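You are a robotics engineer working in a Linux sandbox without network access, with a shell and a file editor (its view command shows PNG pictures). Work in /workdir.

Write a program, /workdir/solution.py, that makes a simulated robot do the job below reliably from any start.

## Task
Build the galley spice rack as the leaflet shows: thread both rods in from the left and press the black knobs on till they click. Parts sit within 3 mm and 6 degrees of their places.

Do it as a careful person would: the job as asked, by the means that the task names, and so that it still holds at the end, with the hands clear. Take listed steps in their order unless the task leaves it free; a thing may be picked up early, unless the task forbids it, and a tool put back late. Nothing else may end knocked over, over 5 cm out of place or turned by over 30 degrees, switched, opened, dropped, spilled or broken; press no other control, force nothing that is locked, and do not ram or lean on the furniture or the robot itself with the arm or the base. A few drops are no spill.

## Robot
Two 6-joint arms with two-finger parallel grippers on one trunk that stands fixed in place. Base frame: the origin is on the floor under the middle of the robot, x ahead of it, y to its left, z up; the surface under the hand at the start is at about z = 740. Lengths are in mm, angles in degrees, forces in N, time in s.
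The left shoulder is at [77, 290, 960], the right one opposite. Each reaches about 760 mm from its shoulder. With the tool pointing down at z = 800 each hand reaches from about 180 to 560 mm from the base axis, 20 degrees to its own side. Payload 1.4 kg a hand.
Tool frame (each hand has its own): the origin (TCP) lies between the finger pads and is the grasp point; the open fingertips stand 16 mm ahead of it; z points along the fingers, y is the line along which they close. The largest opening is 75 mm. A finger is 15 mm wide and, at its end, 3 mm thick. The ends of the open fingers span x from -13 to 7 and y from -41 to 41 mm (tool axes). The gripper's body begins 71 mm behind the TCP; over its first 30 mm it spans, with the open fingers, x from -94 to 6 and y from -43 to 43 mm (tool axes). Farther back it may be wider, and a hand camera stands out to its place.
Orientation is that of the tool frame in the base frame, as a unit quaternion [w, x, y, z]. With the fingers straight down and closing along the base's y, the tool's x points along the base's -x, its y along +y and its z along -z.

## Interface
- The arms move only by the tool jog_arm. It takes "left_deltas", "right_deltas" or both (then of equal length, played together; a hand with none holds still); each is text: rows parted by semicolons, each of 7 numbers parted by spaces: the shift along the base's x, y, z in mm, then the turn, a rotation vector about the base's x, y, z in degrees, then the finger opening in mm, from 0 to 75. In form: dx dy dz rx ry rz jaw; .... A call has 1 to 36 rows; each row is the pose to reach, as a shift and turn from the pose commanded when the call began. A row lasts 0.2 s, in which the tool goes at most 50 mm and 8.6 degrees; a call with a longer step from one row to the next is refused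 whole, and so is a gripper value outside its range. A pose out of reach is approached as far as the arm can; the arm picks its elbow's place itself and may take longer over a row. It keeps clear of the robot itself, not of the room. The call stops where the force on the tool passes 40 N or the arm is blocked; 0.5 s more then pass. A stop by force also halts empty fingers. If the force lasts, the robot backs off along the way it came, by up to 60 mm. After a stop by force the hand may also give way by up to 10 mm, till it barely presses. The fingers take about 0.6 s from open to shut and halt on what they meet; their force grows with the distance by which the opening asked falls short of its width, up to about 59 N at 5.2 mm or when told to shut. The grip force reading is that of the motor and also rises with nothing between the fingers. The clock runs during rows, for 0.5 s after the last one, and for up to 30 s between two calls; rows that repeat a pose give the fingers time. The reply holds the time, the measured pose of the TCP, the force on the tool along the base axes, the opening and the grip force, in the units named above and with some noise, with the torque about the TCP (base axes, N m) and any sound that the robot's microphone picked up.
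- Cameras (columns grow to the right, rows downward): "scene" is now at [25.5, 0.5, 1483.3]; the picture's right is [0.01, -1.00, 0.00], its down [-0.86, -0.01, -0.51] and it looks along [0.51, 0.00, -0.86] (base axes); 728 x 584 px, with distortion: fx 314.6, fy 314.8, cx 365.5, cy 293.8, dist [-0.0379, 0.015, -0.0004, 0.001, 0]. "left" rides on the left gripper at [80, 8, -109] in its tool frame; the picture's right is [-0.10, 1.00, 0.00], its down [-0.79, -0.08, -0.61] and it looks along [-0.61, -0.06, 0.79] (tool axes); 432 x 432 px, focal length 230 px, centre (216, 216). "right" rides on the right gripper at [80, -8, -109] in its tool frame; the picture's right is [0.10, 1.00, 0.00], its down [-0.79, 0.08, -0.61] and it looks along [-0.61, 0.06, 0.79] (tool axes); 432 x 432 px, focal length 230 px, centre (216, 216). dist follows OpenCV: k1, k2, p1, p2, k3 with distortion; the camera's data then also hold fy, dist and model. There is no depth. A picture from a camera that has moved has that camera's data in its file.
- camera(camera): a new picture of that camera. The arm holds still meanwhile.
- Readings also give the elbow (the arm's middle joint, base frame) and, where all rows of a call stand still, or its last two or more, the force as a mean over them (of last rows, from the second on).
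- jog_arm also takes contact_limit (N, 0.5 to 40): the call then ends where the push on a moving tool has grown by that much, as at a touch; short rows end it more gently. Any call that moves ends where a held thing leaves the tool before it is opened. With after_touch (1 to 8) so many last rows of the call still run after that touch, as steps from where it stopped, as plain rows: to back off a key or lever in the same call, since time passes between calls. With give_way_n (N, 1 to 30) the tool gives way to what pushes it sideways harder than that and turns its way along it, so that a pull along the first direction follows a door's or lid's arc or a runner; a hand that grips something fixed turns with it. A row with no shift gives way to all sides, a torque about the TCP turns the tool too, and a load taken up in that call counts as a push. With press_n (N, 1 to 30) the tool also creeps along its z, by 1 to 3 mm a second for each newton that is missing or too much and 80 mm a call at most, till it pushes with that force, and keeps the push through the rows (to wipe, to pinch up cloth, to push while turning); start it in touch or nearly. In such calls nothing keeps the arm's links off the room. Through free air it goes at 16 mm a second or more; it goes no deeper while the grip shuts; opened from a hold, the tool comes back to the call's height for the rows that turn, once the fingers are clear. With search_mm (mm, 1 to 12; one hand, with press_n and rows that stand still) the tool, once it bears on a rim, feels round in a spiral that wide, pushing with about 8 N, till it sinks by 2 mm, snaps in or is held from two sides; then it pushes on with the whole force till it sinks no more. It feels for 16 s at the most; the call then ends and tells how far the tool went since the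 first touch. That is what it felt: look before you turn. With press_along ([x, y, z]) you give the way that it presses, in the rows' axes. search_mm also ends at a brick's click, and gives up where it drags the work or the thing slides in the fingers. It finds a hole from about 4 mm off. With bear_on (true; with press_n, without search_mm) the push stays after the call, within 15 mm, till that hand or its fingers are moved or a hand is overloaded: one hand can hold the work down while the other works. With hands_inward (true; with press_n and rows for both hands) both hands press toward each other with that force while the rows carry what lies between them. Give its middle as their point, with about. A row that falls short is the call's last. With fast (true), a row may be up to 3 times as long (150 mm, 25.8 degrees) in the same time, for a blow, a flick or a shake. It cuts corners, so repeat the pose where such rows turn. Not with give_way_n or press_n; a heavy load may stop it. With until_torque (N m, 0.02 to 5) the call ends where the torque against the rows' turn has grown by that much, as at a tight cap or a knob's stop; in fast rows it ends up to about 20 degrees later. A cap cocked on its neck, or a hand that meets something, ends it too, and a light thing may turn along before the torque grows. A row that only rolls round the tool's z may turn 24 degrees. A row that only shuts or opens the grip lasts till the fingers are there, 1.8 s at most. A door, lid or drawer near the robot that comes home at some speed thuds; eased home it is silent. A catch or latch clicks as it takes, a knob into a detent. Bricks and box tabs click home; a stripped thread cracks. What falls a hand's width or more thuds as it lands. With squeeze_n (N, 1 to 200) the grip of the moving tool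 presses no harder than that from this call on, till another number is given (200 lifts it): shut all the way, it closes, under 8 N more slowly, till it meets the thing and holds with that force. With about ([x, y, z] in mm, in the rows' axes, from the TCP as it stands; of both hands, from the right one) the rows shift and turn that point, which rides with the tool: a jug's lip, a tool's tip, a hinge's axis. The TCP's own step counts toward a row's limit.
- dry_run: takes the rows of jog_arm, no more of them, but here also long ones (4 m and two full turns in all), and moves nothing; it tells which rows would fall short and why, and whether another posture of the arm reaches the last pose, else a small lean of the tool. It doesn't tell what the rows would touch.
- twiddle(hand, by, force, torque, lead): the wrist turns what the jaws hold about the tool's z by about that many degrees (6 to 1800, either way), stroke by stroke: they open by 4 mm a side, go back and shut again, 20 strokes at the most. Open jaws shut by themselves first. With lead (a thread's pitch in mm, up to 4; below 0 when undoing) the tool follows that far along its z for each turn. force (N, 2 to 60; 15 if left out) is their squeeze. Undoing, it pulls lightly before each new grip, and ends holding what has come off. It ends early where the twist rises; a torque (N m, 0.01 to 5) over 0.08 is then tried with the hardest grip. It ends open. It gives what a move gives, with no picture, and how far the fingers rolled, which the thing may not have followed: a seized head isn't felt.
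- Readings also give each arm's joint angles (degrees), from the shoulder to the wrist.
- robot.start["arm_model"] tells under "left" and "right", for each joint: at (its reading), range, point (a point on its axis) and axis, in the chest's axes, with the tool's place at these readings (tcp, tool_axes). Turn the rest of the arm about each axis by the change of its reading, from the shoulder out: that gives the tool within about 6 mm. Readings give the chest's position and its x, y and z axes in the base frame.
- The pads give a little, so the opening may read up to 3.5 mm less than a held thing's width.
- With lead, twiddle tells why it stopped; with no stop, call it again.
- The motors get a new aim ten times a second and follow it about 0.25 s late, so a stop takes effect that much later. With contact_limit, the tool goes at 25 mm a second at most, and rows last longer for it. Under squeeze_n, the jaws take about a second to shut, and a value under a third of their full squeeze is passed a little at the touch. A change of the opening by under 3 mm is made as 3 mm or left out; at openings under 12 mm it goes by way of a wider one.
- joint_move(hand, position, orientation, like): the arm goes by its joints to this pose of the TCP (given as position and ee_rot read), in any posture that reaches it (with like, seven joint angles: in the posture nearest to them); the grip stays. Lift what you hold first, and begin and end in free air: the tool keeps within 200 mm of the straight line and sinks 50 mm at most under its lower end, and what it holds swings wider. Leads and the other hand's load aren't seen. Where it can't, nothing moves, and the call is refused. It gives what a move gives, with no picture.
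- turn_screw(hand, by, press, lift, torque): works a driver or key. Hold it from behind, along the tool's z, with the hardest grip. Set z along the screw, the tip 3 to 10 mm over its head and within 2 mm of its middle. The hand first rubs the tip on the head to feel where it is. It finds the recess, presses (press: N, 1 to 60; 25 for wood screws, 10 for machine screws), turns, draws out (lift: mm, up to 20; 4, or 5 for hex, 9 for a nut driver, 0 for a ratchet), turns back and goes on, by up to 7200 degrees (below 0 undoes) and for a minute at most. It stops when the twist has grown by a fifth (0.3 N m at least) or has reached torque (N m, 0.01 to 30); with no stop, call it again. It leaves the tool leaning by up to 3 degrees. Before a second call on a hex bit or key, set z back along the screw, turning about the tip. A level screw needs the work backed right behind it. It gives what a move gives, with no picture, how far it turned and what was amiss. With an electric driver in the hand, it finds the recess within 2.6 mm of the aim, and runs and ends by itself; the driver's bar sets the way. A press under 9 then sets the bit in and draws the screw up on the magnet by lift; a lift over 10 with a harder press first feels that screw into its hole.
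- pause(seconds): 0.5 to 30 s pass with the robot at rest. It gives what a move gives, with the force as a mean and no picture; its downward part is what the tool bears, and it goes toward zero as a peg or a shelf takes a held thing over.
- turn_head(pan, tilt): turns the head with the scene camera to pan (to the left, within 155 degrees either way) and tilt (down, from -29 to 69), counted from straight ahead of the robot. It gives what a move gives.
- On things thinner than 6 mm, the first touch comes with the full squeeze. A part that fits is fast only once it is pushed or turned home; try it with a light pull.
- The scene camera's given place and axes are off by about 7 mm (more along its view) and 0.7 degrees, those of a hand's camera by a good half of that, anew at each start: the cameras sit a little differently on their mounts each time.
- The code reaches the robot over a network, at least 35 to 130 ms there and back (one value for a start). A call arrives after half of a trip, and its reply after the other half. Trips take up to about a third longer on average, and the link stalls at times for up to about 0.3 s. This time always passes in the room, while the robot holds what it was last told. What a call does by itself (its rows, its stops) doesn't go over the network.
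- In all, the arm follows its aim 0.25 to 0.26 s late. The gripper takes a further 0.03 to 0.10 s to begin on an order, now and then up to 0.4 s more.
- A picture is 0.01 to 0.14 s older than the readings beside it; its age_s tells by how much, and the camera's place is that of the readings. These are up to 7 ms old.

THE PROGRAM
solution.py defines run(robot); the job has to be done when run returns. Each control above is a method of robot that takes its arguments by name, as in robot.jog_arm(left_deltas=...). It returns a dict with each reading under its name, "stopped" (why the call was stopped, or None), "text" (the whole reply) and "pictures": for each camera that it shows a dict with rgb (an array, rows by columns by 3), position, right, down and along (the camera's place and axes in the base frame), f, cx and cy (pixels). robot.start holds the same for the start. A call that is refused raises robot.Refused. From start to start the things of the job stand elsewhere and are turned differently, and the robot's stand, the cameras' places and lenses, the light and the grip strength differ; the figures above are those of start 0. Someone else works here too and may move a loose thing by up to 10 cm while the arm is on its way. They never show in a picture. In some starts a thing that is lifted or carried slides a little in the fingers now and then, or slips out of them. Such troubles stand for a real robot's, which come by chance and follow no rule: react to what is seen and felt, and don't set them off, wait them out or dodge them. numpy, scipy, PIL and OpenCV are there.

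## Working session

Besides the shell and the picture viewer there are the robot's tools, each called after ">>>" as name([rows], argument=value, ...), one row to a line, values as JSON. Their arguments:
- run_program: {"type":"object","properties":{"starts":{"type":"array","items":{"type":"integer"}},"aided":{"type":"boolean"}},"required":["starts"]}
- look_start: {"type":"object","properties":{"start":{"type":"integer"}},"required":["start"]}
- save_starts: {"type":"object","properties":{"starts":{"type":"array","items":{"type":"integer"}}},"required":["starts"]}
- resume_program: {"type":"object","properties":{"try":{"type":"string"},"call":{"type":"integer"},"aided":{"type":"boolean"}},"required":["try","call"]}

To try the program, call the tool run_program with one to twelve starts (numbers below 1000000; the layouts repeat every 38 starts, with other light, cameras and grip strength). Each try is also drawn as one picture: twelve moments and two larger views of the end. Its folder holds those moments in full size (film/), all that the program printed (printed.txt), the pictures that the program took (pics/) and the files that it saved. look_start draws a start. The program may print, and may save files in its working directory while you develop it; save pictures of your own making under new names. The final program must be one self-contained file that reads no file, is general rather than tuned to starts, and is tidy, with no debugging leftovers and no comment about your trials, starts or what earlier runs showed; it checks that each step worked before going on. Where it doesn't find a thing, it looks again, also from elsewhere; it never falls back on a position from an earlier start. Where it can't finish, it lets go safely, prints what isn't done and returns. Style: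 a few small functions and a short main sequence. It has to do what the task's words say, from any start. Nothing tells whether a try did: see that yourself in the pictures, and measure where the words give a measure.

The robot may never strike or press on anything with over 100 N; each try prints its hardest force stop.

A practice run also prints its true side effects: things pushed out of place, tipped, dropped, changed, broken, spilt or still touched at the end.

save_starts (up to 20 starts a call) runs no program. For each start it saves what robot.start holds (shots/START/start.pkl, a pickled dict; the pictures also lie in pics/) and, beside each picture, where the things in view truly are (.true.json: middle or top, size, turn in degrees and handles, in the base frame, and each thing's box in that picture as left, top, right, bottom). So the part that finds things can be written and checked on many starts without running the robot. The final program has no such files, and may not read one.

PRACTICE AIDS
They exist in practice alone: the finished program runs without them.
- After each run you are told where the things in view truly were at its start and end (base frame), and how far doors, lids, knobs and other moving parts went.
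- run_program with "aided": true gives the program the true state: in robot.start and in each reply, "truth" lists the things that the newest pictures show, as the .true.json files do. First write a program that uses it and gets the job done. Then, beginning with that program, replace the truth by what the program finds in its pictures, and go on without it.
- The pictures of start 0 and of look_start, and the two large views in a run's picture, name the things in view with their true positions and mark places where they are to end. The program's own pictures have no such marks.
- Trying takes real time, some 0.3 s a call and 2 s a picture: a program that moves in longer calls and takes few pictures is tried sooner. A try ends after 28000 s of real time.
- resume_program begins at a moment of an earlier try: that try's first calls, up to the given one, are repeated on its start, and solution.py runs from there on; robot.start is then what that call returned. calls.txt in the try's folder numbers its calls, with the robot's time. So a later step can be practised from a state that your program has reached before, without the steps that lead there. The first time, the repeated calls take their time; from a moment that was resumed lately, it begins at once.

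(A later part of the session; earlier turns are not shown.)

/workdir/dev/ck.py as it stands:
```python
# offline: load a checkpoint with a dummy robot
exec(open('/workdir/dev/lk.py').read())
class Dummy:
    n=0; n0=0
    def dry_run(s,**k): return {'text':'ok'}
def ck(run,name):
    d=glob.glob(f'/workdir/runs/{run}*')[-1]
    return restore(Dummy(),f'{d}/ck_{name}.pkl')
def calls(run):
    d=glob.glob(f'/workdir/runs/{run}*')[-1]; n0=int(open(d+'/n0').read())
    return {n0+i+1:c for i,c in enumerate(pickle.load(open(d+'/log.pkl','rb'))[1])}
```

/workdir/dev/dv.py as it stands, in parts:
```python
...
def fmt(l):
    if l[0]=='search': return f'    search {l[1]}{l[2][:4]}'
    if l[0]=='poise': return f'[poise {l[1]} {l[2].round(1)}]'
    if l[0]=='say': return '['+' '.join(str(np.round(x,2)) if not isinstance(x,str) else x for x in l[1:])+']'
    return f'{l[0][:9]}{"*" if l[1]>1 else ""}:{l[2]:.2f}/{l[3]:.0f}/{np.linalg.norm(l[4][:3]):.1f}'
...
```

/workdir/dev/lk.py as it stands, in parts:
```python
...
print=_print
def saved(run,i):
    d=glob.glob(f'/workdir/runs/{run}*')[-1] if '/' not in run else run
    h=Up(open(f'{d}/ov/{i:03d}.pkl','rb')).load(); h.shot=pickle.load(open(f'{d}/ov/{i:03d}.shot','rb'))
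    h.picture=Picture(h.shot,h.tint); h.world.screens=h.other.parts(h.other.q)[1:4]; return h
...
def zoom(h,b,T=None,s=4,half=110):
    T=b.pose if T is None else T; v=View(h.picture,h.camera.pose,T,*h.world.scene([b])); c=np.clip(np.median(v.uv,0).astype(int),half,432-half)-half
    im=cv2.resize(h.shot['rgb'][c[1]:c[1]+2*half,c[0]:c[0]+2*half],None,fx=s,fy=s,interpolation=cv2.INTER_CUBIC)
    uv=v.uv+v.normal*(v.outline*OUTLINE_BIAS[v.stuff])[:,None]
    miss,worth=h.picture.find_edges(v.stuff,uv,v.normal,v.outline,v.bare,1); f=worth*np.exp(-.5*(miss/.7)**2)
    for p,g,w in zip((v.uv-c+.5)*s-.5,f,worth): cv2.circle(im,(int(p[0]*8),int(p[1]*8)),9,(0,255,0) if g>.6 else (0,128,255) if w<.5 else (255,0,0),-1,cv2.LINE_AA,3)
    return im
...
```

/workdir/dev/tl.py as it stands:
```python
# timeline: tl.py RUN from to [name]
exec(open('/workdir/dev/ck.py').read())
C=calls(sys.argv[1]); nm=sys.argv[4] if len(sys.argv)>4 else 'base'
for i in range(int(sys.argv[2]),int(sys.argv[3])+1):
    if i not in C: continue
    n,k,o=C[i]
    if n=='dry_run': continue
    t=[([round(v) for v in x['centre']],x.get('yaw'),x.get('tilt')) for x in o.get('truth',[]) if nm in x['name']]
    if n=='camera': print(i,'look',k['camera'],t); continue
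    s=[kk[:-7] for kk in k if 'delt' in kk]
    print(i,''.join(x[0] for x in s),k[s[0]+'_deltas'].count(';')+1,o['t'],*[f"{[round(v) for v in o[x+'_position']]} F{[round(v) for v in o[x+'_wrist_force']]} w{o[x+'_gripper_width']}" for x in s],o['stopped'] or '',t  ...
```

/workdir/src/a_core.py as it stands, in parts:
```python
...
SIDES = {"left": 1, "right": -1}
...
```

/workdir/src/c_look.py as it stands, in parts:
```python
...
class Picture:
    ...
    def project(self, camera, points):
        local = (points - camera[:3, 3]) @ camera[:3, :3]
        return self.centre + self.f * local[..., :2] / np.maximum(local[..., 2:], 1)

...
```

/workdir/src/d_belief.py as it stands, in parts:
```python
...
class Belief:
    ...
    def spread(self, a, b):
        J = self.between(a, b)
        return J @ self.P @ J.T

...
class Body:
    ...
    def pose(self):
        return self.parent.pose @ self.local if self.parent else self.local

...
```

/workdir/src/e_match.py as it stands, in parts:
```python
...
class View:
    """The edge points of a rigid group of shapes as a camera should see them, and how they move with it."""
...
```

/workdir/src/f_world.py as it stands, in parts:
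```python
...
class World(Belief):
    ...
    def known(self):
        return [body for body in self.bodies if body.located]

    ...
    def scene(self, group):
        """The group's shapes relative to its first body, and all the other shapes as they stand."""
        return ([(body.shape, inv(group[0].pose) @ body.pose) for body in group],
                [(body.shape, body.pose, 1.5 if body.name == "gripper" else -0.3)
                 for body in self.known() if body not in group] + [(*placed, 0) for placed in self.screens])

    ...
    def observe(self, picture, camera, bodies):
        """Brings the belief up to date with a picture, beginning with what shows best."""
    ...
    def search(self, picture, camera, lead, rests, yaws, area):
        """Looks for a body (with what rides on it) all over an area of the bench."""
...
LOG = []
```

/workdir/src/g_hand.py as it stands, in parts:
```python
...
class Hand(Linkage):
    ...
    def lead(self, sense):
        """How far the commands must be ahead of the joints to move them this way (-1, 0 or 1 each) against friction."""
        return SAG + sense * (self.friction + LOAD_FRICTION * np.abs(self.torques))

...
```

>>> run_program(starts=[1,2,6,7,8,9,10,11], aided=true)

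```text
start 1: the program ran to its end; ended at 1384 s after 670 calls; force stops 0; side effects: none; picture: runs/067_start1/film.png
truly, at the start (base frame, mm): spice rack base middle [413.0, -89.0, 749.0], turned 73.0 degrees; rack upright middle [420.0, 261.0, 797.0], turned -97.0 degrees; rack upright middle [413.0, 209.0, 797.0], turned -97.0 degrees; rack upright middle [407.0, 158.0, 797.0], turned -97.0 degrees; rack back board middle [551.0, 167.0, 788.0], turned -111.0 degrees; guard rail rod middle [549.0, -252.0, 761.0], turned -97.0 degrees; guard rail rod middle [597.0, -258.0, 761.0], turned -97.0 degrees; rail end knob middle [406.0, -278.0, 750.0], turned 90.0 degrees; rail end knob middle [465.0, -295.0, 750.0], turned 70.0 degrees; upright holder middle [407.0, 210.0, 751.0], turned -97.0 degrees; back board holder middle [551.0, 167.0, 752.0], turned -111.0 degrees; rail rest middle [574.0, -252.0, 751.0], turned -97.0 degrees; power outlet middle [515.0, 330.0, 760.0], turned -90.0 degrees; battery gauge middle [430.0, 390.0, 759.0], turned -90.0 degrees; charging outlet middle [515.0, 400.0, 760.0], turned -90.0 degrees; dimmer knob middle [590.0, 330.0, 750.0], turned -90.0 degrees
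truly, at the end (base frame, mm): spice rack base middle [356.0, -33.0, 749.0], turned -92.0 degrees; rack upright middle [354.0, -133.0, 792.0], turned -92.0 degrees; rack upright middle [357.0, -33.0, 792.0], turned -92.0 degrees; rack upright middle [360.0, 66.0, 793.0], turned -92.0 degrees; rack back board middle [385.0, -35.0, 801.0], turned 88.0 degrees; guard rail rod middle [329.0, -36.0, 817.0], turned -2.0 degrees; guard rail rod middle [329.0, -34.0, 785.0], turned -2.0 degrees; rail end knob middle [325.0, -147.0, 785.0], turned 178.0 degrees; rail end knob middle [325.0, -149.0, 817.0], turned 2.0 degrees; battery gauge middle [430.0, 390.0, 759.0], turned -90.0 degrees; upright holder middle [426.0, 217.0, 751.0], turned -88.0 degrees; charging outlet middle [515.0, 400.0, 760.0], turned -90.0 degrees; power outlet middle [515.0, 330.0, 760.0], turned -90.0 degrees; switch panel middle [470.0, 585.0, 765.0], turned -90.0 degrees; dimmer unit middle [590.0, 400.0, 762.0], turned -90.0 degrees; rail rest middle [577.0, -257.0, 751.0], turned -101.0 degrees
1@166:upright doesn't go into its slot; 1@181:upright doesn't go into its slot; 1@201:upright doesn't go into its slot; 5@335:rod is not where it was; 7@484:left arm finds no clear way; 7@508:rod misses a hole; END8 669

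start 2: the program ran to its end; ended at 1182 s after 570 calls; force stops 0; side effects: none; picture: runs/067_start2/film.png
truly, at the start (base frame, mm): spice rack base middle [447.0, -133.0, 749.0], turned 174.0 degrees; rack upright middle [479.0, 189.0, 797.0], turned -81.0 degrees; rack upright middle [487.0, 138.0, 797.0], turned -81.0 degrees; rack upright middle [496.0, 87.0, 797.0], turned -81.0 degrees; rack back board middle [691.0, 105.0, 788.0], turned -80.0 degrees; guard rail rod middle [645.0, -228.0, 761.0], turned -105.0 degrees; guard rail rod middle [691.0, -240.0, 761.0], turned -105.0 degrees; rail end knob middle [430.0, -229.0, 750.0], turned 53.0 degrees; rail end knob middle [443.0, -320.0, 750.0], turned 81.0 degrees; battery gauge middle [530.0, 340.0, 759.0], turned -90.0 degrees; switch panel middle [570.0, 535.0, 765.0], turned -90.0 degrees; charging outlet middle [615.0, 350.0, 760.0], turned -90.0 degrees; upright holder middle [480.0, 137.0, 751.0], turned -81.0 degrees; power outlet middle [615.0, 280.0, 760.0], turned -90.0 degrees; rail rest middle [668.0, -231.0, 751.0], turned -105.0 degrees
truly, at the end (base frame, mm): spice rack base middle [305.0, -9.0, 749.0], turned -81.0 degrees; rack upright middle [306.0, -9.0, 792.0], turned -81.0 degrees; rack upright middle [322.0, -107.0, 793.0], turned -81.0 degrees; rack upright middle [290.0, 90.0, 792.0], turned -81.0 degrees; rack back board middle [334.0, -4.0, 801.0], turned -81.0 degrees; guard rail rod middle [279.0, -15.0, 785.0], turned -171.0 degrees; guard rail rod middle [279.0, -17.0, 817.0], turned -171.0 degrees; rail end knob middle [297.0, -128.0, 817.0], turned -145.0 degrees; rail end knob middle [297.0, -126.0, 785.0], turned -166.0 degrees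; battery gauge middle [530.0, 340.0, 759.0], turned -90.0 degrees; upright holder middle [480.0, 132.0, 751.0], turned -81.0 degrees; switch panel middle [570.0, 535.0, 765.0], turned -90.0 degrees; charging outlet middle [615.0, 350.0, 760.0], turned -90.0 degrees; power outlet middle [615.0, 280.0, 760.0], turned -90.0 degrees
5@304:rod misses a hole; END8 569

start 6: the program ran to its end; ended at 1380 s after 653 calls; force stops 0; side effects: none; picture: runs/067_start6/film.png
truly, at the start (base frame, mm): spice rack base middle [350.0, -144.0, 749.0], turned 10.0 degrees; rack upright middle [430.0, 160.0, 797.0], turned -114.0 degrees; rack upright middle [408.0, 113.0, 797.0], turned -114.0 degrees; rack upright middle [387.0, 65.0, 797.0], turned -114.0 degrees; rack back board middle [573.0, 62.0, 788.0], turned -124.0 degrees; guard rail rod middle [558.0, -270.0, 761.0], turned -117.0 degrees; guard rail rod middle [600.0, -292.0, 761.0], turned -116.0 degrees; rail end knob middle [347.0, -269.0, 750.0], turned 58.0 degrees; rail end knob middle [425.0, -326.0, 750.0], turned 88.0 degrees; battery gauge middle [430.0, 340.0, 759.0], turned -90.0 degrees; switch panel middle [470.0, 535.0, 765.0], turned -90.0 degrees; charging outlet middle [515.0, 350.0, 760.0], turned -90.0 degrees; power outlet middle [515.0, 280.0, 760.0], turned -90.0 degrees; dimmer unit middle [590.0, 350.0, 762.0], turned -90.0 degrees; upright holder middle [402.0, 116.0, 751.0], turned -114.0 degrees; dimmer knob middle [590.0, 280.0, 750.0], turned -90.0 degrees
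truly, at the end (base frame, mm): spice rack base middle [285.0, -104.0, 749.0], turned -89.0 degrees; rack upright middle [284.0, -5.0, 793.0], turned -89.0 degrees; rack upright middle [286.0, -104.0, 792.0], turned -89.0 degrees; rack upright middle [288.0, -204.0, 792.0], turned -89.0 degrees; rack back board middle [314.0, -104.0, 801.0], turned -89.0 degrees; guard rail rod middle [258.0, -108.0, 785.0], turned -179.0 degrees; guard rail rod middle [258.0, -105.0, 817.0], turned -179.0 degrees; rail end knob middle [347.0, -269.0, 750.0], turned 58.0 degrees; rail end knob middle [431.0, -186.0, 750.0], turned 98.0 degrees; battery gauge middle [430.0, 340.0, 759.0], turned -90.0 degrees; charging outlet middle [515.0, 350.0, 760.0], turned -90.0 degrees; switch panel middle [470.0, 535.0, 765.0], turned -90.0 degrees; power outlet middle [515.0, 280.0, 760.0], turned -90.0 degrees; upright holder middle [405.0, 123.0, 751.0], turned -113.0 degrees; dimmer unit middle [590.0, 350.0, 762.0], turned -90.0 degrees; dimmer knob middle [590.0, 280.0, 750.0], turned -90.0 degrees
7@346:rod is not where it was; 9@464:knob is not where it was; 9@470:knob is not where it was; 9@480:knob is not where it was; 9@488:knob is not where it was; 9@496:knob is not where it was; 9@557:knob doesn't snap on; 9@593:knob doesn't snap on; 9@640:knob doesn't snap on; END6 652

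start 7: the program ran to its end; ended at 1154 s after 569 calls; force stops 0; side effects: none; picture: runs/067_start7/film.png
truly, at the start (base frame, mm): spice rack base middle [395.0, -54.0, 749.0], turned 159.0 degrees; rack upright middle [442.0, 229.0, 797.0], turned -123.0 degrees; rack upright middle [414.0, 185.0, 797.0], turned -123.0 degrees; rack upright middle [386.0, 142.0, 797.0], turned -123.0 degrees; rack back board middle [604.0, 94.0, 788.0], turned -81.0 degrees; guard rail rod middle [559.0, -181.0, 761.0], turned -93.0 degrees; guard rail rod middle [607.0, -183.0, 761.0], turned -93.0 degrees; rail end knob middle [413.0, -249.0, 750.0], turned 112.0 degrees; rail end knob middle [402.0, -313.0, 750.0], turned 120.0 degrees; battery gauge middle [430.0, 390.0, 759.0], turned -90.0 degrees; charging outlet middle [515.0, 400.0, 760.0], turned -90.0 degrees; switch panel middle [470.0, 585.0, 765.0], turned -90.0 degrees; power outlet middle [515.0, 330.0, 760.0], turned -90.0 degrees; upright holder middle [408.0, 189.0, 751.0], turned -123.0 degrees; rail rest middle [583.0, -180.0, 751.0], turned -93.0 degrees; dimmer unit middle [590.0, 400.0, 762.0], turned -90.0 degrees
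truly, at the end (base frame, mm): spice rack base middle [354.0, -35.0, 749.0], turned -97.0 degrees; rack upright middle [367.0, 63.0, 793.0], turned -97.0 degrees; rack upright middle [344.0, -135.0, 792.0], turned -97.0 degrees; rack upright middle [355.0, -36.0, 792.0], turned -97.0 degrees; rack back board middle [383.0, -39.0, 801.0], turned -97.0 degrees; guard rail rod middle [327.0, -35.0, 785.0], turned 173.0 degrees; guard rail rod middle [327.0, -36.0, 817.0], turned 173.0 degrees; rail end knob middle [314.0, -146.0, 785.0], turned 173.0 degrees; rail end knob middle [314.0, -148.0, 817.0], turned 173.0 degrees; battery gauge middle [430.0, 390.0, 759.0], turned -90.0 degrees; upright holder middle [427.0, 206.0, 751.0], turned -124.0 degrees; charging outlet middle [515.0, 400.0, 760.0], turned -90.0 degrees; power outlet middle [515.0, 330.0, 760.0], turned -90.0 degrees; switch panel middle [470.0, 585.0, 765.0], turned -90.0 degrees; dimmer unit middle [590.0, 400.0, 762.0], turned -90.0 degrees; dimmer knob middle [590.0, 330.0, 750.0], turned -90.0 degrees
7@399:rod misses a hole; END8 568

start 8: the program ran to its end; ended at 251 s after 113 calls; force stops 0; side effects: sr upright1 is still touched; picture: runs/067_start8/film.png
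truly, at the start (base frame, mm): spice rack base middle [411.0, -65.0, 749.0], turned -133.0 degrees; rack upright middle [396.0, 219.0, 797.0], turned -83.0 degrees; rack upright middle [402.0, 167.0, 797.0], turned -83.0 degrees; rack upright middle [408.0, 115.0, 797.0], turned -83.0 degrees; rack back board middle [613.0, 116.0, 788.0], turned -70.0 degrees; guard rail rod middle [595.0, -190.0, 761.0], turned -93.0 degrees; guard rail rod middle [643.0, -192.0, 761.0], turned -93.0 degrees; rail end knob middle [390.0, -239.0, 750.0], turned 115.0 degrees; rail end knob middle [493.0, -255.0, 750.0], turned 112.0 degrees; battery gauge middle [430.0, 390.0, 759.0], turned -90.0 degrees; switch panel middle [470.0, 585.0, 765.0], turned -90.0 degrees; charging outlet middle [515.0, 400.0, 760.0], turned -90.0 degrees; power outlet middle [515.0, 330.0, 760.0], turned -90.0 degrees; upright holder middle [395.0, 166.0, 751.0], turned -83.0 degrees; dimmer unit middle [590.0, 400.0, 762.0], turned -90.0 degrees; dimmer knob middle [590.0, 330.0, 750.0], turned -90.0 degrees
truly, at the end (base frame, mm): spice rack base middle [323.0, -63.0, 749.0], turned -90.0 degrees; rack upright middle [298.0, 368.0, 953.0], turned -91.0 degrees; rack upright middle [402.0, 167.0, 797.0], turned -83.0 degrees; rack upright middle [408.0, 115.0, 797.0], turned -83.0 degrees; rack back board middle [613.0, 116.0, 788.0], turned -70.0 degrees; guard rail rod middle [595.0, -190.0, 761.0], turned -93.0 degrees; guard rail rod middle [643.0, -192.0, 761.0], turned -93.0 degrees; rail end knob middle [390.0, -239.0, 750.0], turned 115.0 degrees; rail end knob middle [493.0, -255.0, 750.0], turned 112.0 degrees; battery gauge middle [430.0, 390.0, 759.0], turned -90.0 degrees;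 charging outlet middle [515.0, 400.0, 760.0], turned -90.0 degrees; power outlet middle [515.0, 330.0, 760.0], turned -90.0 degrees; upright holder middle [395.0, 166.0, 751.0], turned -83.0 degrees; switch panel middle [470.0, 585.0, 765.0], turned -90.0 degrees; dimmer unit middle [590.0, 400.0, 762.0], turned -90.0 degrees; dimmer knob middle [590.0, 330.0, 750.0], turned -90.0 degrees
1@110:se is beyond the left arm's reac; 1@110:se is beyond the left arm's reac; 1@110:se is beyond the left arm's reac; 1@110:se is beyond the left arm's reac; 1@110:se is beyond the left arm's reac; 1@110:se is beyond the left arm's reac; 1@110:se is beyond the left arm's reac; 1@110:se is beyond the left arm's reac; 2@110:se is beyond the left arm's reac; 2@110:se is beyond the left arm's reac; 2@110:se is beyond the left arm's reac; 2@110:se is beyond the left arm's reac; 2@110:se is beyond the left arm's reac; 2@110:se is beyond the left arm's reac; 2@110:se is beyond the left arm's reac; 2@110:se is beyond the left arm's reac; END0 112

start 9: the program ran to its end; ended at 1182 s after 558 calls; force stops 0; side effects: none; picture: runs/067_start9/film.png
truly, at the start (base frame, mm): spice rack base middle [387.0, -104.0, 749.0], turned -37.0 degrees; rack upright middle [390.0, 155.0, 797.0], turned -75.0 degrees; rack upright middle [403.0, 105.0, 797.0], turned -75.0 degrees; rack upright middle [416.0, 54.0, 797.0], turned -75.0 degrees; rack back board middle [544.0, 153.0, 788.0], turned -72.0 degrees; guard rail rod middle [544.0, -170.0, 761.0], turned -88.0 degrees; guard rail rod middle [592.0, -168.0, 761.0], turned -88.0 degrees; rail end knob middle [364.0, -243.0, 750.0], turned 110.0 degrees; rail end knob middle [524.0, -315.0, 750.0], turned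 103.0 degrees; battery gauge middle [430.0, 390.0, 759.0], turned -90.0 degrees; rail rest middle [568.0, -166.0, 751.0], turned -88.0 degrees; charging outlet middle [515.0, 400.0, 760.0], turned -90.0 degrees; switch panel middle [470.0, 585.0, 765.0], turned -90.0 degrees; power outlet middle [515.0, 330.0, 760.0], turned -90.0 degrees; upright holder middle [396.0, 103.0, 751.0], turned -75.0 degrees; dimmer unit middle [590.0, 400.0, 762.0], turned -90.0 degrees
truly, at the end (base frame, mm): spice rack base middle [289.0, -72.0, 749.0], turned -88.0 degrees; rack upright middle [288.0, 27.0, 792.0], turned -88.0 degrees; rack upright middle [291.0, -72.0, 792.0], turned -89.0 degrees; rack upright middle [293.0, -172.0, 793.0], turned -89.0 degrees; rack back board middle [319.0, -72.0, 801.0], turned -88.0 degrees; guard rail rod middle [263.0, -75.0, 785.0], turned -178.0 degrees; guard rail rod middle [263.0, -75.0, 817.0], turned -179.0 degrees; rail end knob middle [266.0, -187.0, 785.0], turned -178.0 degrees; rail end knob middle [265.0, -187.0, 817.0], turned -177.0 degrees; battery gauge middle [430.0, 390.0, 759.0], turned -90.0 degrees; charging outlet middle [515.0, 400.0, 760.0], turned -90.0 degrees; power outlet middle [515.0, 330.0, 760.0], turned -90.0 degrees; switch panel middle [470.0, 585.0, 765.0], turned -90.0 degrees; upright holder middle [396.0, 103.0, 751.0], turned -75.0 degrees; dimmer unit middle [590.0, 400.0, 762.0], turned -90.0 degrees; dimmer knob middle [590.0, 330.0, 750.0], turned -90.0 degrees
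1@131:upright doesn't go into its slot; 7@327:rod is not where it was; 7@349:rod is not where it was; 10@492:knob is not where it was; END8 557

start 10: the program ran to its end; ended at 1249 s after 601 calls; force stops 0; side effects: none; picture: runs/067_start10/film.png
truly, at the start (base frame, mm): spice rack base middle [386.0, -51.0, 749.0], turned 29.0 degrees; rack upright middle [387.0, 231.0, 797.0], turned -78.0 degrees; rack upright middle [398.0, 180.0, 797.0], turned -78.0 degrees; rack upright middle [409.0, 129.0, 797.0], turned -78.0 degrees; rack back board middle [579.0, 129.0, 788.0], turned -98.0 degrees; guard rail rod middle [595.0, -201.0, 761.0], turned -114.0 degrees; guard rail rod middle [638.0, -220.0, 761.0], turned -114.0 degrees; rail end knob middle [408.0, -189.0, 750.0], turned 63.0 degrees; rail end knob middle [424.0, -233.0, 750.0], turned 85.0 degrees; upright holder middle [391.0, 178.0, 751.0], turned -78.0 degrees; back board holder middle [579.0, 129.0, 752.0], turned -98.0 degrees
truly, at the end (base frame, mm): spice rack base middle [315.0, -15.0, 749.0], turned -78.0 degrees; rack upright middle [336.0, -112.0, 793.0], turned -79.0 degrees; rack upright middle [296.0, 83.0, 793.0], turned -78.0 degrees; rack upright middle [316.0, -15.0, 792.0], turned -79.0 degrees; rack back board middle [344.0, -9.0, 801.0], turned -78.0 degrees; guard rail rod middle [289.0, -22.0, 785.0], turned -169.0 degrees; guard rail rod middle [289.0, -22.0, 817.0], turned -169.0 degrees; rail end knob middle [311.0, -132.0, 817.0], turned -161.0 degrees; rail end knob middle [312.0, -132.0, 785.0], turned -171.0 degrees; battery gauge middle [480.0, 440.0, 759.0], turned -90.0 degrees; upright holder middle [390.0, 178.0,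 751.0], turned -78.0 degrees; power outlet middle [565.0, 380.0, 760.0], turned -90.0 degrees; charging outlet middle [565.0, 450.0, 760.0], turned -90.0 degrees; switch panel middle [520.0, 635.0, 765.0], turned -90.0 degrees; dimmer knob middle [640.0, 380.0, 750.0], turned -90.0 degrees; dimmer unit middle [640.0, 450.0, 762.0], turned -90.0 degrees
1@147:upright doesn't go into its slot; 1@165:upright doesn't go into its slot; 4@253:back board is not where it was; 4@273:back board is not where it was; 4@299:back board is not where it was; 10@541:knob is not where it was; END8 600

start 11: the program ran to its end; ended at 1266 s after 617 calls; force stops 0; side effects: none; picture: runs/067_start11/film.png
truly, at the start (base frame, mm): spice rack base middle [449.0, 58.0, 749.0], turned 163.0 degrees; rack upright middle [403.0, 338.0, 797.0], turned -64.0 degrees; rack upright middle [426.0, 292.0, 797.0], turned -64.0 degrees; rack upright middle [449.0, 245.0, 797.0], turned -64.0 degrees; rack back board middle [601.0, 279.0, 788.0], turned -59.0 degrees; guard rail rod middle [623.0, -123.0, 761.0], turned -88.0 degrees; guard rail rod middle [671.0, -121.0, 761.0], turned -88.0 degrees; rail end knob middle [533.0, -169.0, 750.0], turned 108.0 degrees; rail end knob middle [518.0, -109.0, 750.0], turned 125.0 degrees; upright holder middle [420.0, 289.0, 751.0], turned -64.0 degrees; back board holder middle [601.0, 279.0, 752.0], turned -59.0 degrees; battery gauge middle [480.0, 490.0, 759.0], turned -90.0 degrees; power outlet middle [565.0, 430.0, 760.0], turned -90.0 degrees; charging outlet middle [565.0, 500.0, 760.0], turned -90.0 degrees; dimmer knob middle [640.0, 430.0, 750.0], turned -90.0 degrees
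truly, at the end (base frame, mm): spice rack base middle [328.0, -23.0, 749.0], turned -93.0 degrees; rack upright middle [335.0, 77.0, 792.0], turned -93.0 degrees; rack upright middle [329.0, -23.0, 792.0], turned -93.0 degrees; rack upright middle [324.0, -123.0, 792.0], turned -93.0 degrees; rack back board middle [358.0, -24.0, 801.0], turned -93.0 degrees; guard rail rod middle [301.0, -25.0, 785.0], turned 177.0 degrees; guard rail rod middle [302.0, -25.0, 817.0], turned 177.0 degrees; rail end knob middle [295.0, -137.0, 785.0], turned 177.0 degrees; rail end knob middle [296.0, -137.0, 817.0], turned 177.0 degrees; upright holder middle [420.0, 289.0, 751.0], turned -64.0 degrees; battery gauge middle [480.0, 490.0, 759.0], turned -90.0 degrees; power outlet middle [565.0, 430.0, 760.0], turned -90.0 degrees; charging outlet middle [565.0, 500.0, 760.0], turned -90.0 degrees; back board holder middle [601.0, 279.0, 752.0], turned -59.0 degrees
5@281:rod is not where it was; 5@308:rod is not where it was; 10@532:knob is not where it was; 10@548:knob is not where it was; END8 616
```

```bash
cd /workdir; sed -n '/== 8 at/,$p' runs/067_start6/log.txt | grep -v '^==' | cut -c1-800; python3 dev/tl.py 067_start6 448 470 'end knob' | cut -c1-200
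```

```text
[take knob right 25.89 [ -7.82   0.    11.8  171.67  -0.    54.13]]
!! 9 @464: the knob is not where it was
[take knob right 24.73 [ -7.82   0.    11.8  171.67  -0.    54.13]]
!! 9 @470: the knob is not where it was
[take knob right 24.21 [ -6.67   0.    10.16 171.67  -0.    54.13]]
!! 9 @480: the knob is not where it was
[take knob right 24.25 [ -7.82   0.    11.8  171.67  -0.    54.13]]
!! 9 @488: the knob is not where it was
[take knob right 24.61 [ -6.67   0.    10.16 171.67  -0.    54.13]]
!! 9 @496: the knob is not where it was
    search knob[((0.53), (0.85), 17), ((0.56), (0.89), 17), ((0.55), (0.88), 16), ((0.57), (0.92), 16)]
[take knob right 23.32 [ -7.82   0.    11.8  171.67  -0.    54.13]]
[doubt 2.45]
[doubt 1.67]
[doubt 1.31]
[doubt 1.07] [presser 3.21 [-127.06  -26.86   46.67  -55.14  105.93  -61.65]]
[at [-0.8  1.3  0.1] [-0.2 -0.1 -0.1]]
[at [ 4.1 -0.7  0.2] [-0.1  0.1 -0.4]]
[press 5 [2.5 2.6 1.2] [4.4 0.1 3.1]] [press 8 [3.1 0.2 1.1] [3.1 0.3 0.8]] [press 11 [ 2.7  1.6 -0.6] [2.5 0.8 0.8]] [press 14 [ 2.5  0.7 -1.9] [1.5 0.7 1.3]] [press 17 [ 2.   0.2 -2.3] [0.9 0.7 1.1]] [press 20 [ 1.4  0.7 -4.4] [-0.4  0.6  1.3]] [press 23 [ 4.7  4.4 -5.1] [-7.2 -2.5  3.4]] [press 0 [ 2.6  2.5 -6.2] [-5.7 -1.3  0.6]] [at [-21.6   2.3  -4.9] [-0.5  0.4 -0.1]] [at [14.3  1.6  3.1] [-0.7  0.4  0.4]]
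!! 9 @557: the knob doesn't snap on
[doubt 2.4]
[doubt 1.26] [presser 3.27 [-126.83  -29.9    46.64  -63.12   99.09  -55.58]]
[at [-1.1  0.2  0. ] [-0.3 -0.2 -0.2]]
[at [ 2.7 -1.4 -1. ] [-0.2  0.2 -1.2]]
[press 5 [ 3.1  2.6 -0.1] [ 5.2 -0.8  2.5]] [press 8 [ 3.8  0.  -0.1] [4.4 0.2 1.1]] [press 11 [ 4.1  0.6 -0.9] [3.8 0.5 1.5]] [press 14 [ 3.9  2.6 -2.9] [ 3.1 -1.6  1.5]] [press 17 [ 3.2  1.1 -4.8] [2.7 0.4 1.8]] [press 20 [ 6.7  3.6 -4.5] [-4.5 -5.7  3.2]] [press 0 [ 5.2  2.1 -5.6] [-2.4 -1.8 -0.1]] [at [-18.2   2.2  -5.2] [-0.4  0.3  0.2]] [at [19.1 -2.  -0.6] [-0.5  0.3  0.3]]
!! 9 @593: the knob doesn't snap on
[doubt 2.39]
[doubt 1.37]
[doubt 1.11] [presser 3.24 [-127.06  -26.84   46.64  -55.14  105.93  -61.65]]
[at [-0.6 -1.9 -0.3] [ 0.1 -0.  -0.3]]
[at [ 5.7 -2.2 -0.1] [-0.2  0.1 -0.4]]
[press 5 [1.9 0.5 1. ] [ 3.4 -0.8  1.6]] [press 8 [ 2.1 -0.2  0.6] [2.6 0.3 0.6]] [press 11 [ 2.1  0.8 -0.9] [2.1 0.7 1.1]] [press 14 [ 2.4  0.8 -1.2] [1.6 1.  1.3]] [press 17 [ 2.2  1.8 -3.2] [1.1 0.9 1.5]] [press 20 [ 5.6  6.1 -4.6] [-6.4 -3.1  3.3]] [press 0 [ 4.3  4.2 -4.9] [-3.6 -0.1  0.4]] [at [-19.2   3.1  -5.4] [-0.5  0.2  0.2]] [at [16.7  2.8  1. ] [-0.2  0.3 -0.1]]
!! 9 @640: the knob doesn't snap on
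Stopped: the knob doesn't snap on. Not done: press a knob on, press a knob on
  T [('base', [285, -104, 749]), ('ight', [284, -5, 793]), ('ight', [286, -104, 792]), ('ight', [288, -204, 792]), ('oard', [314, -104, 801]), (' rod', [258, -108, 785]), (' rod', [258, -105, 817]), ('knob', [347, -269, 750])]
448 l 6 933.0 [291, 78, 871] F[-9, 3, 0] w29.8  [([347, -269, 750], 58.0, 90), ([425, -326, 750], 88.0, 90)]
450 l 32 941.1 [259, 120, 825] F[0, -2, 3] w0.0  [([347, -269, 750], 58.0, 90), ([425, -326, 750], 88.0, 90)]
451 look left [([347, -269, 750], 58.0, 90), ([425, -326, 750], 88.0, 90)]
452 l 10 944.4 [269, 119, 812] F[-4, -1, 3] w0.0  [([347, -269, 750], 58.0, 90), ([425, -326, 750], 88.0, 90)]
453 l 6 946.2 [264, 110, 810] F[3, 3, -3] w0.0  [([347, -269, 750], 58.0, 90), ([425, -326, 750], 88.0, 90)]
454 l 5 947.8 [264, 110, 811] F[-2, 0, -1] w0.0  [([347, -269, 750], 58.0, 90), ([425, -326, 750], 88.0, 90)]
455 l 5 949.3 [267, 110, 811] F[1, 2, -5] w0.0  [([347, -269, 750], 58.0, 90), ([425, -326, 750], 88.0, 90)]
456 l 19 953.8 [269, 64, 817] F[4, 3, -4] w0.0  [([347, -269, 750], 58.0, 90), ([425, -326, 750], 88.0, 90)]
457 l 19 958.1 [271, 24, 817] F[-1, 4, 5] w0.0  [([347, -269, 750], 58.0, 90), ([425, -326, 750], 88.0, 90)]
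458 look left [([347, -269, 750], 58.0, 90), ([425, -326, 750], 88.0, 90)]
459 l 11 961.7 [266, 46, 815] F[-4, -2, 3] w0.0  [([347, -269, 750], 58.0, 90), ([425, -326, 750], 88.0, 90)]
461 l 24 968.8 [277, 367, 1012] F[-3, 0, 2] w74.7  [([347, -269, 750], 58.0, 90), ([425, -326, 750], 88.0, 90)]
463 r 12 971.8 [436, -354, 842] F[-7, 4, 1] w37.8  [([347, -269, 750], 58.0, 90), ([425, -326, 750], 88.0, 90)]
464 look right [([347, -269, 750], 58.0, 90), ([425, -326, 750], 88.0, 90)]
466 r 10 975.2 [380, -332, 936] F[6, -2, 2] w37.8  [([347, -269, 750], 58.0, 90), ([425, -326, 750], 88.0, 90)]
467 look right [([347, -269, 750], 58.0, 90), ([425, -326, 750], 88.0, 90)]
469 r 10 979.5 [436, -354, 835] F[-7, 5, 1] w37.8  [([347, -269, 750], 58.0, 90), ([425, -326, 750], 88.0, 90)]
470 look right [([347, -269, 750], 58.0, 90), ([425, -326, 750], 88.0, 90)]
```

```bash
cd /workdir && cat > dev/zz.py <<'E'
# zz.py name run:idx ... : zoomed match of the nearest body of that name
exec(open('/workdir/dev/lk.py').read())
ims=[]; name=sys.argv[1]
for a in sys.argv[2:]:
    run,i=a.split(':'); h=saved(run,int(i))
    bs=[b for b in h.world.known() if b.name==name]; b=min(bs,key=lambda b:np.linalg.norm(b.middle-h.pose[:3,3]))
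    v=View(h.picture,h.camera.pose,b.pose,*h.world.scene([b])); sp=h.world.spread(h.camera,b)
    del LOG[:]; T0=b.pose.copy(); 
    im0=zoom(h,b,s=5,half=45) if len(v.uv) else np.zeros((450,450,3),np.uint8)
    seen=h.world.observe(h.picture,h.camera,[x for x in h.world.known() if x.name!='gripper'])
    print(a,'amount %.0f'%v.amount,'sd',np.sqrt(np.diag(sp)).round(1),seen.get(b),[fmt(l) for l in LOG if l[0] in (name,'say') or l[0]==b.lead.name])
    ims.append(im0)
cv2.imwrite('/workdir/pics/m.png',np.vstack([np.hstack((ims+[ims[0]*0]*2)[k:k+3]) for k in range(0,len(ims),3)])[...,::-1])
E
grep -h '!!.*not where' runs/067_start*/log.txt /dev/null | wc -l; python3 dev/zz.py knob 067_start6:464 067_start6:470 067_start9:492 067_start10:541 067_start11:532 067_start11:548 2>&1 | cut -c1-250; for s in 9 10 11; do grep -B2 '!! 10' runs/067_start$s/log.txt | cut -c1-150; done
```

```text
18
067_start6:464 amount 22 sd [0.5 0.5 0.4 0.1 0.1 0.4] False ['knob:0.32/35/0.3', 'knob:0.22/22/0.6']
067_start6:470 amount 22 sd [0.4 0.4 0.4 0.1 0.1 0.4] False ['knob:0.34/36/0.1', 'knob:0.17/22/0.4']
067_start9:492 amount 47 sd [0.3 0.3 0.4 0.1 0.1 0.3] False ['knob:0.02/47/0.0']
067_start10:541 amount 42 sd [0.3 0.3 0.3 0.1 0.1 0.3] False ['knob:0.62/43/0.3', 'knob:0.01/42/0.0']
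067_start11:532 amount 36 sd [0.6 0.5 0.4 0.1 0.1 0.9] False ['knob:0.01/33/0.0', 'knob:0.83/29/0.5']
067_start11:548 amount 49 sd [0.7 0.6 0.4 0.1 0.1 1.7] False ['knob:0.01/49/0.2']
== 9 at call 485 t=1036.5 cpu=110
[take knob right 15.41 [ -0.79  -0.     9.14 179.83  -0.     7.85]]
!! 10 @492: the knob is not where it was
== 9 at call 534 t=1101.4 cpu=124
[take knob right 21.04 [ -9.31   0.    10.94   0.   155.     0.  ]]
!! 10 @541: the knob is not where it was
== 9 at call 526 t=1092.7 cpu=119
[take knob right 13.8 [-11.3    0.    12.04   0.   165.     0.  ]]
!! 10 @532: the knob is not where it was
--
    search knob[((0.58), (0.87), 21), ((0.59), (0.89), 20), ((0.59), (0.88), 20), ((0.57), (0.86), 20)]
[take knob right 4.02 [ -0.79  -0.     9.14 179.83  -0.     7.85]]
!! 10 @548: the knob is not where it was
```

View /workdir/pics/m.png

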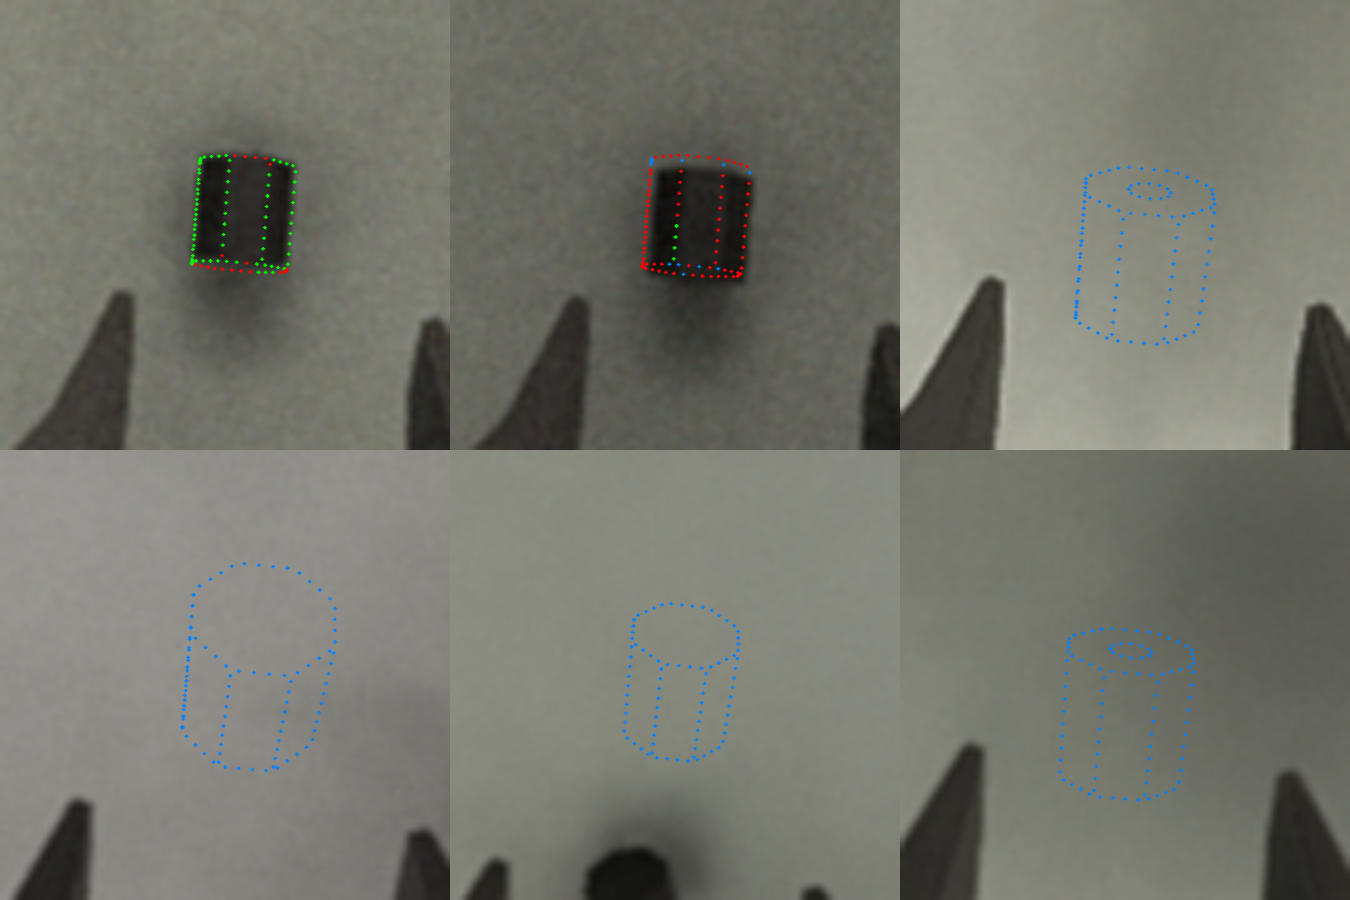

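```bash
cd /workdir && cat > dev/mv.py <<'E'
# when did things move (aided runs)? mv.py RUN... 
exec(open('/workdir/dev/ck.py').read())
for run in sys.argv[1:]:
    C=calls(run); last={}; out=[]
    for i,(n,k,o) in C.items():
        cur={}
        for t in o.get('truth',[]) if isinstance(o,dict) else []: cur.setdefault(t['name'],[]).append(np.array(t['centre']))
        for name,cs in cur.items():
            if name in last and len(cs)==len(last[name][1]):
                for c in cs:
                    d=min(np.linalg.norm(c-p) for p in last[name][1])
                    near=min(np.linalg.norm(c-np.array(o[s+'_position'])) for s in SIDES) if 'left_position' in o else 0
                    held=[s for s in SIDES if 'left_position' in o and 3<o[s+'_gripper_width']<19.5 and o[s+'_grip_force']>8 and np.linalg.norm(c-np.array(o[s+'_position']))<150]
                    if d>12 and not held and (name in('spice rack base','upright holder','back board holder','rail rest') or 'end knob' in name or c[2]<770): out.append(f'{last[name][0]}-{i} {name[-10:]} {d:.0f}mm near{near:.0f}')
            last[name]=(i,cs)
    print(run,'; '.join(out))
E
python3 dev/mv.py 067_start{1,2,6,7,9,10,11} | cut -c1-900
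cat > /tmp/a.py <<'E'
exec(open('/workdir/dev/lk.py').read())
h=saved('067_start6',464); b=min([b for b in h.world.known() if b.name=='knob'],key=lambda b:np.linalg.norm(b.middle-h.pose[:3,3]))
P=h.picture; u,v=P.project(h.camera.pose,b.middle).astype(int)
print(h.tint,np.percentile(P.light[:200],65)); print(P.rgb[v,u-16:u+17:2].round(0).T); print(P.stuff['black'][v,u-16:u+17:2].round(2)); print(P.light[v,u-16:u+17:2].round(0))
E
python3 /tmp/a.py
```

```text
067_start1 616-617 ght holder 21mm near400
067_start2 
067_start6 
067_start7 513-514 ght holder 25mm near335
067_start9 490-491 l end knob 86mm near93
067_start10 539-540 l end knob 56mm near85
067_start11 546-547 l end knob 63mm near76
[1.03 1.03 0.94] 131.27428
[[103.  98.  88.  76.  23.  21.  33.  49.  43.  43.  41.  31.  28.  70.  99.  97. 105.]
 [105. 100.  86.  79.  22.  21.  29.  46.  40.  40.  38.  30.  25.  68.  99.  97. 105.]
 [102. 101.  88.  79.  22.  19.  32.  46.  40.  42.  40.  32.  24.  68.  99.  96. 103.]]
[0.   0.   0.   0.52 1.   1.   1.   1.   1.   1.   1.   1.   1.   0.72 0.   0.   0.  ]
[104.  98.  89.  73.  28.  22.  32.  45.  42.  42.  38.  31.  30.  68.  97.  98. 105.]
```

```bash
cd /workdir && cat > dev/pr.py <<'E'
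import sys,re,glob
for d in sorted(sum((glob.glob(f'/workdir/runs/{a}*') for a in sys.argv[1:]),[])):
    s=open(d+'/log.txt').read(); pose=''
    for l in s.split('\n'):
        m=re.search(r'presser ([\d.]+) \[(.*?)\]',l)
        if m: pose=m.group(1)+' '+','.join(str(round(float(v))) for v in m.group(2).split()[2:])
        P=re.findall(r'press (\d+) \[(.*?)\] \[(.*?)\]',l)
        if P:
            f=lambda t:','.join('%.0f'%float(v) for v in t.split())
            print(d[-10:],pose,'|',' '.join(f'{a}:{f(b)}' for a,b,c in P[:-1:2]),'| last',P[-2][0],f(P[-2][1]),'/',f(P[-2][2]))
E
python3 dev/pr.py 065 066_start3 066_start5 067; python3 dev/tl.py 067_start1 612 619 'ght holder' | cut -c1-150;  python3 dev/tl.py 067_start7 510 516 'ght holder' | cut -c1-150
```

```text
065_start4 3.46 48,-57,110,-58 | 5:1,2,-1 11:1,1,-1 17:2,2,-3 23:3,3,-4 | last 23 3,3,-4 / -3,2,1
065_start4 2.69 79,-139,51,-84 | 5:2,2,0 11:3,3,-4 17:3,2,-4 23:2,4,-6 29:2,4,-6 | last 29 2,4,-6 / -4,-0,1
066_start3 3.12 50,159,-14,74 | 5:0,0,-1 11:1,0,-1 17:2,-1,-1 | last 17 2,-1,-1 / -1,3,2
066_start3 2.01 78,147,-13,94 | 5:1,-1,-0 11:1,-1,-1 17:1,-0,-3 23:0,-2,-3 | last 26 0,-1,-4 / -2,1,2
066_start5 3.14 50,159,-14,74 | 5:1,1,2 11:4,-2,0 17:5,-0,0 | last 20 6,-0,0 / 1,4,1
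066_start5 2.09 78,147,-13,94 | 5:0,1,-0 11:2,-0,-0 17:3,1,-2 23:3,2,-4 | last 26 5,6,-7 / -9,-3,6
066_start5 2.18 78,147,-13,94 | 5:2,2,1 11:2,2,-1 17:2,-0,-3 23:1,-2,-4 | last 26 1,-1,-6 / -4,-2,2
067_start1 3.31 50,-83,76,-37 | 5:1,-2,-1 11:2,-2,-1 17:2,-2,-2 | last 20 5,-6,-6 / -9,1,2
067_start1 2.34 77,-77,77,-64 | 5:2,-0,3 11:4,1,3 17:5,2,2 | last 17 5,2,2 / 0,-1,1
67_start10 3.18 50,159,-14,74 | 5:1,4,0 11:1,1,-1 17:1,1,-1 23:1,2,-1 | last 23 1,2,-1 / -4,-1,2
67_start10 2.07 78,141,-25,90 | 5:0,2,-1 11:-1,-0,-2 | last 14 -1,-1,-2 / -4,-1,1
67_start11 2.56 46,-67,88,-52 | 5:0,5,1 11:1,7,1 | last 14 2,8,2 / -2,1,-0
67_start11 1.98 77,-88,68,-74 | 5:0,-3,0 11:1,-5,-1 17:1,-5,-1 | last 20 2,-5,-1 / -4,0,2
067_start2 3.12 50,159,-14,74 | 5:-1,0,-0 11:-1,-0,-1 17:-0,-0,-2 23:-1,-2,-2 | last 23 -1,-2,-2 / -4,-0,1
067_start2 2.01 78,147,-13,94 | 5:0,-0,2 11:2,0,-1 17:2,-0,-2 | last 20 2,0,-2 / -0,-1,2
067_start6 3.21 47,-55,106,-62 | 5:2,3,1 11:3,2,-1 17:2,0,-2 23:5,4,-5 | last 23 5,4,-5 / -7,-2,3
067_start6 3.27 47,-63,99,-56 | 5:3,3,-0 11:4,1,-1 17:3,1,-5 | last 20 7,4,-4 / -4,-6,3
067_start6 3.24 47,-55,106,-62 | 5:2,0,1 11:2,1,-1 17:2,2,-3 | last 20 6,6,-5 / -6,-3,3
067_start7 3.56 51,-81,88,-41 | 5:0,-5,-3 11:1,-4,-4 | last 14 2,-4,-4 / -2,1,0
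067_start7 2.51 79,-80,80,-62 | 5:3,-3,1 11:5,-2,-0 | last 14 5,-2,0 / 1,2,0
067_start9 2.92 47,-63,99,-56 | 5:2,2,-0 11:3,1,-1 17:3,0,-1 | last 20 3,2,-3 / -1,-1,2
067_start9 2.32 78,147,-13,94 | 5:0,-2,-0 11:-0,-3,-2 17:0,-3,-2 23:1,-2,-4 | last 23 1,-2,-4 / -4,0,2
612 look right [([406, 210, 751], -97.0, 0)]
613 r 3 1270.8 [322, -146, 786] F[-1, -1, 0] w18.4  [([406, 210, 751], -97.0, 0)]
614 r 3 1272.2 [322, -146, 786] F[-1, 0, 0] w38.5  [([406, 210, 751], -97.0, 0)]
615 r 17 1276.2 [341, -167, 821] F[-1, 1, -5] w38.5  [([406, 210, 751], -97.0, 0)]
617 l 28 1283.9 [286, 512, 1317] F[1, -2, -5] w75.0  [([426, 217, 751], -88.0, 0)]
618 l 27 1289.9 [292, 379, 1011] F[2, -1, 2] w75.0  [([426, 217, 751], -88.0, 0)]
510 r 3 1042.9 [312, -142, 792] F[5, -2, -3] w18.5  [([409, 189, 751], -123.0, 0)]
511 r 3 1044.2 [312, -142, 792] F[2, -1, -3] w38.5  [([409, 189, 751], -123.0, 0)]
512 r 17 1048.2 [330, -166, 829] F[0, 1, -4] w38.5  [([409, 189, 751], -123.0, 0)]
514 l 18 1053.0 [298, 366, 1016] F[-1, -1, -5] w75.0  [([427, 206, 751], -124.0, 0)]
516 r 20 1058.5 [428, -253, 1266] F[-1, 1, -3] w38.5  [([427, 206, 751], -124.0, 0)]
```

```bash
cd /workdir && for s in 1 6 9 10 11; do grep -B3 '!!.*\(rod\|board\) is not where' runs/067_start$s/log.txt | grep -v '^==\|^--' | cut -c1-170 | sed "s/^/$s: /"; done
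```

```text
1: [take rod left 22.73 [-96.    -4.9    4.9   15.54 140.    57.99]]
1: [poise 9 [ -2.6   6.3 -10.9]]
1: !! 5 @335: the rod is not where it was
6: [take rod right 19.16 [  35.66   -0.      5.66 -166.3     0.     68.88]]
6: [poise 9 [ 5.  -0.3  6.3]]
6: [poise 9 [-3.7  1.1 -6.9]]
6: !! 7 @346: the rod is not where it was
9: [take rod left 25.22 [-96.    -3.46   6.    10.45 145.55  39.  ]]
9: [poise 9 [ 3.3 -0.8  5.8]]
9: !! 7 @327: the rod is not where it was
9: [take rod left 25.25 [-96.    -3.46   6.    10.45 145.55  39.  ]]
9: [poise 9 [-3.7  4.  -8.2]]
9: !! 7 @349: the rod is not where it was
10: [take back board left 26.17 [-40.   0.  74.   0. 165.   0.]]
10: [poise 9 [ 5.8 -0.7  6. ]]
10: !! 4 @253: the back board is not where it was
10: [take back board left 25.23 [-40.   0.  74.   0. 165.   0.]]
10: [poise 9 [-5.   2.6 -4.9]]
10: !! 4 @273: the back board is not where it was
10: [take back board left 25.56 [-40.   0.  74.   0. 165.   0.]]
10: [poise 9 [ 4.8 -2.4  4.7]]
10: [poise 9 [3.7 0.7 3.8]]
10: !! 4 @299: the back board is not where it was
11: [take rod left 23.5 [-96.    -3.46   6.    10.45 145.55  39.  ]]
11: [poise 9 [ 2.  -0.9  5.2]]
11: !! 5 @281: the rod is not where it was
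11: [take rod left 23.52 [-96.    -3.46   6.    10.45 145.55  39.  ]]
11: [poise 9 [-5.2  1.7 -8.8]]
11: [poise 9 [-2.4  3.3 -8.1]]
11: !! 5 @308: the rod is not where it was
```

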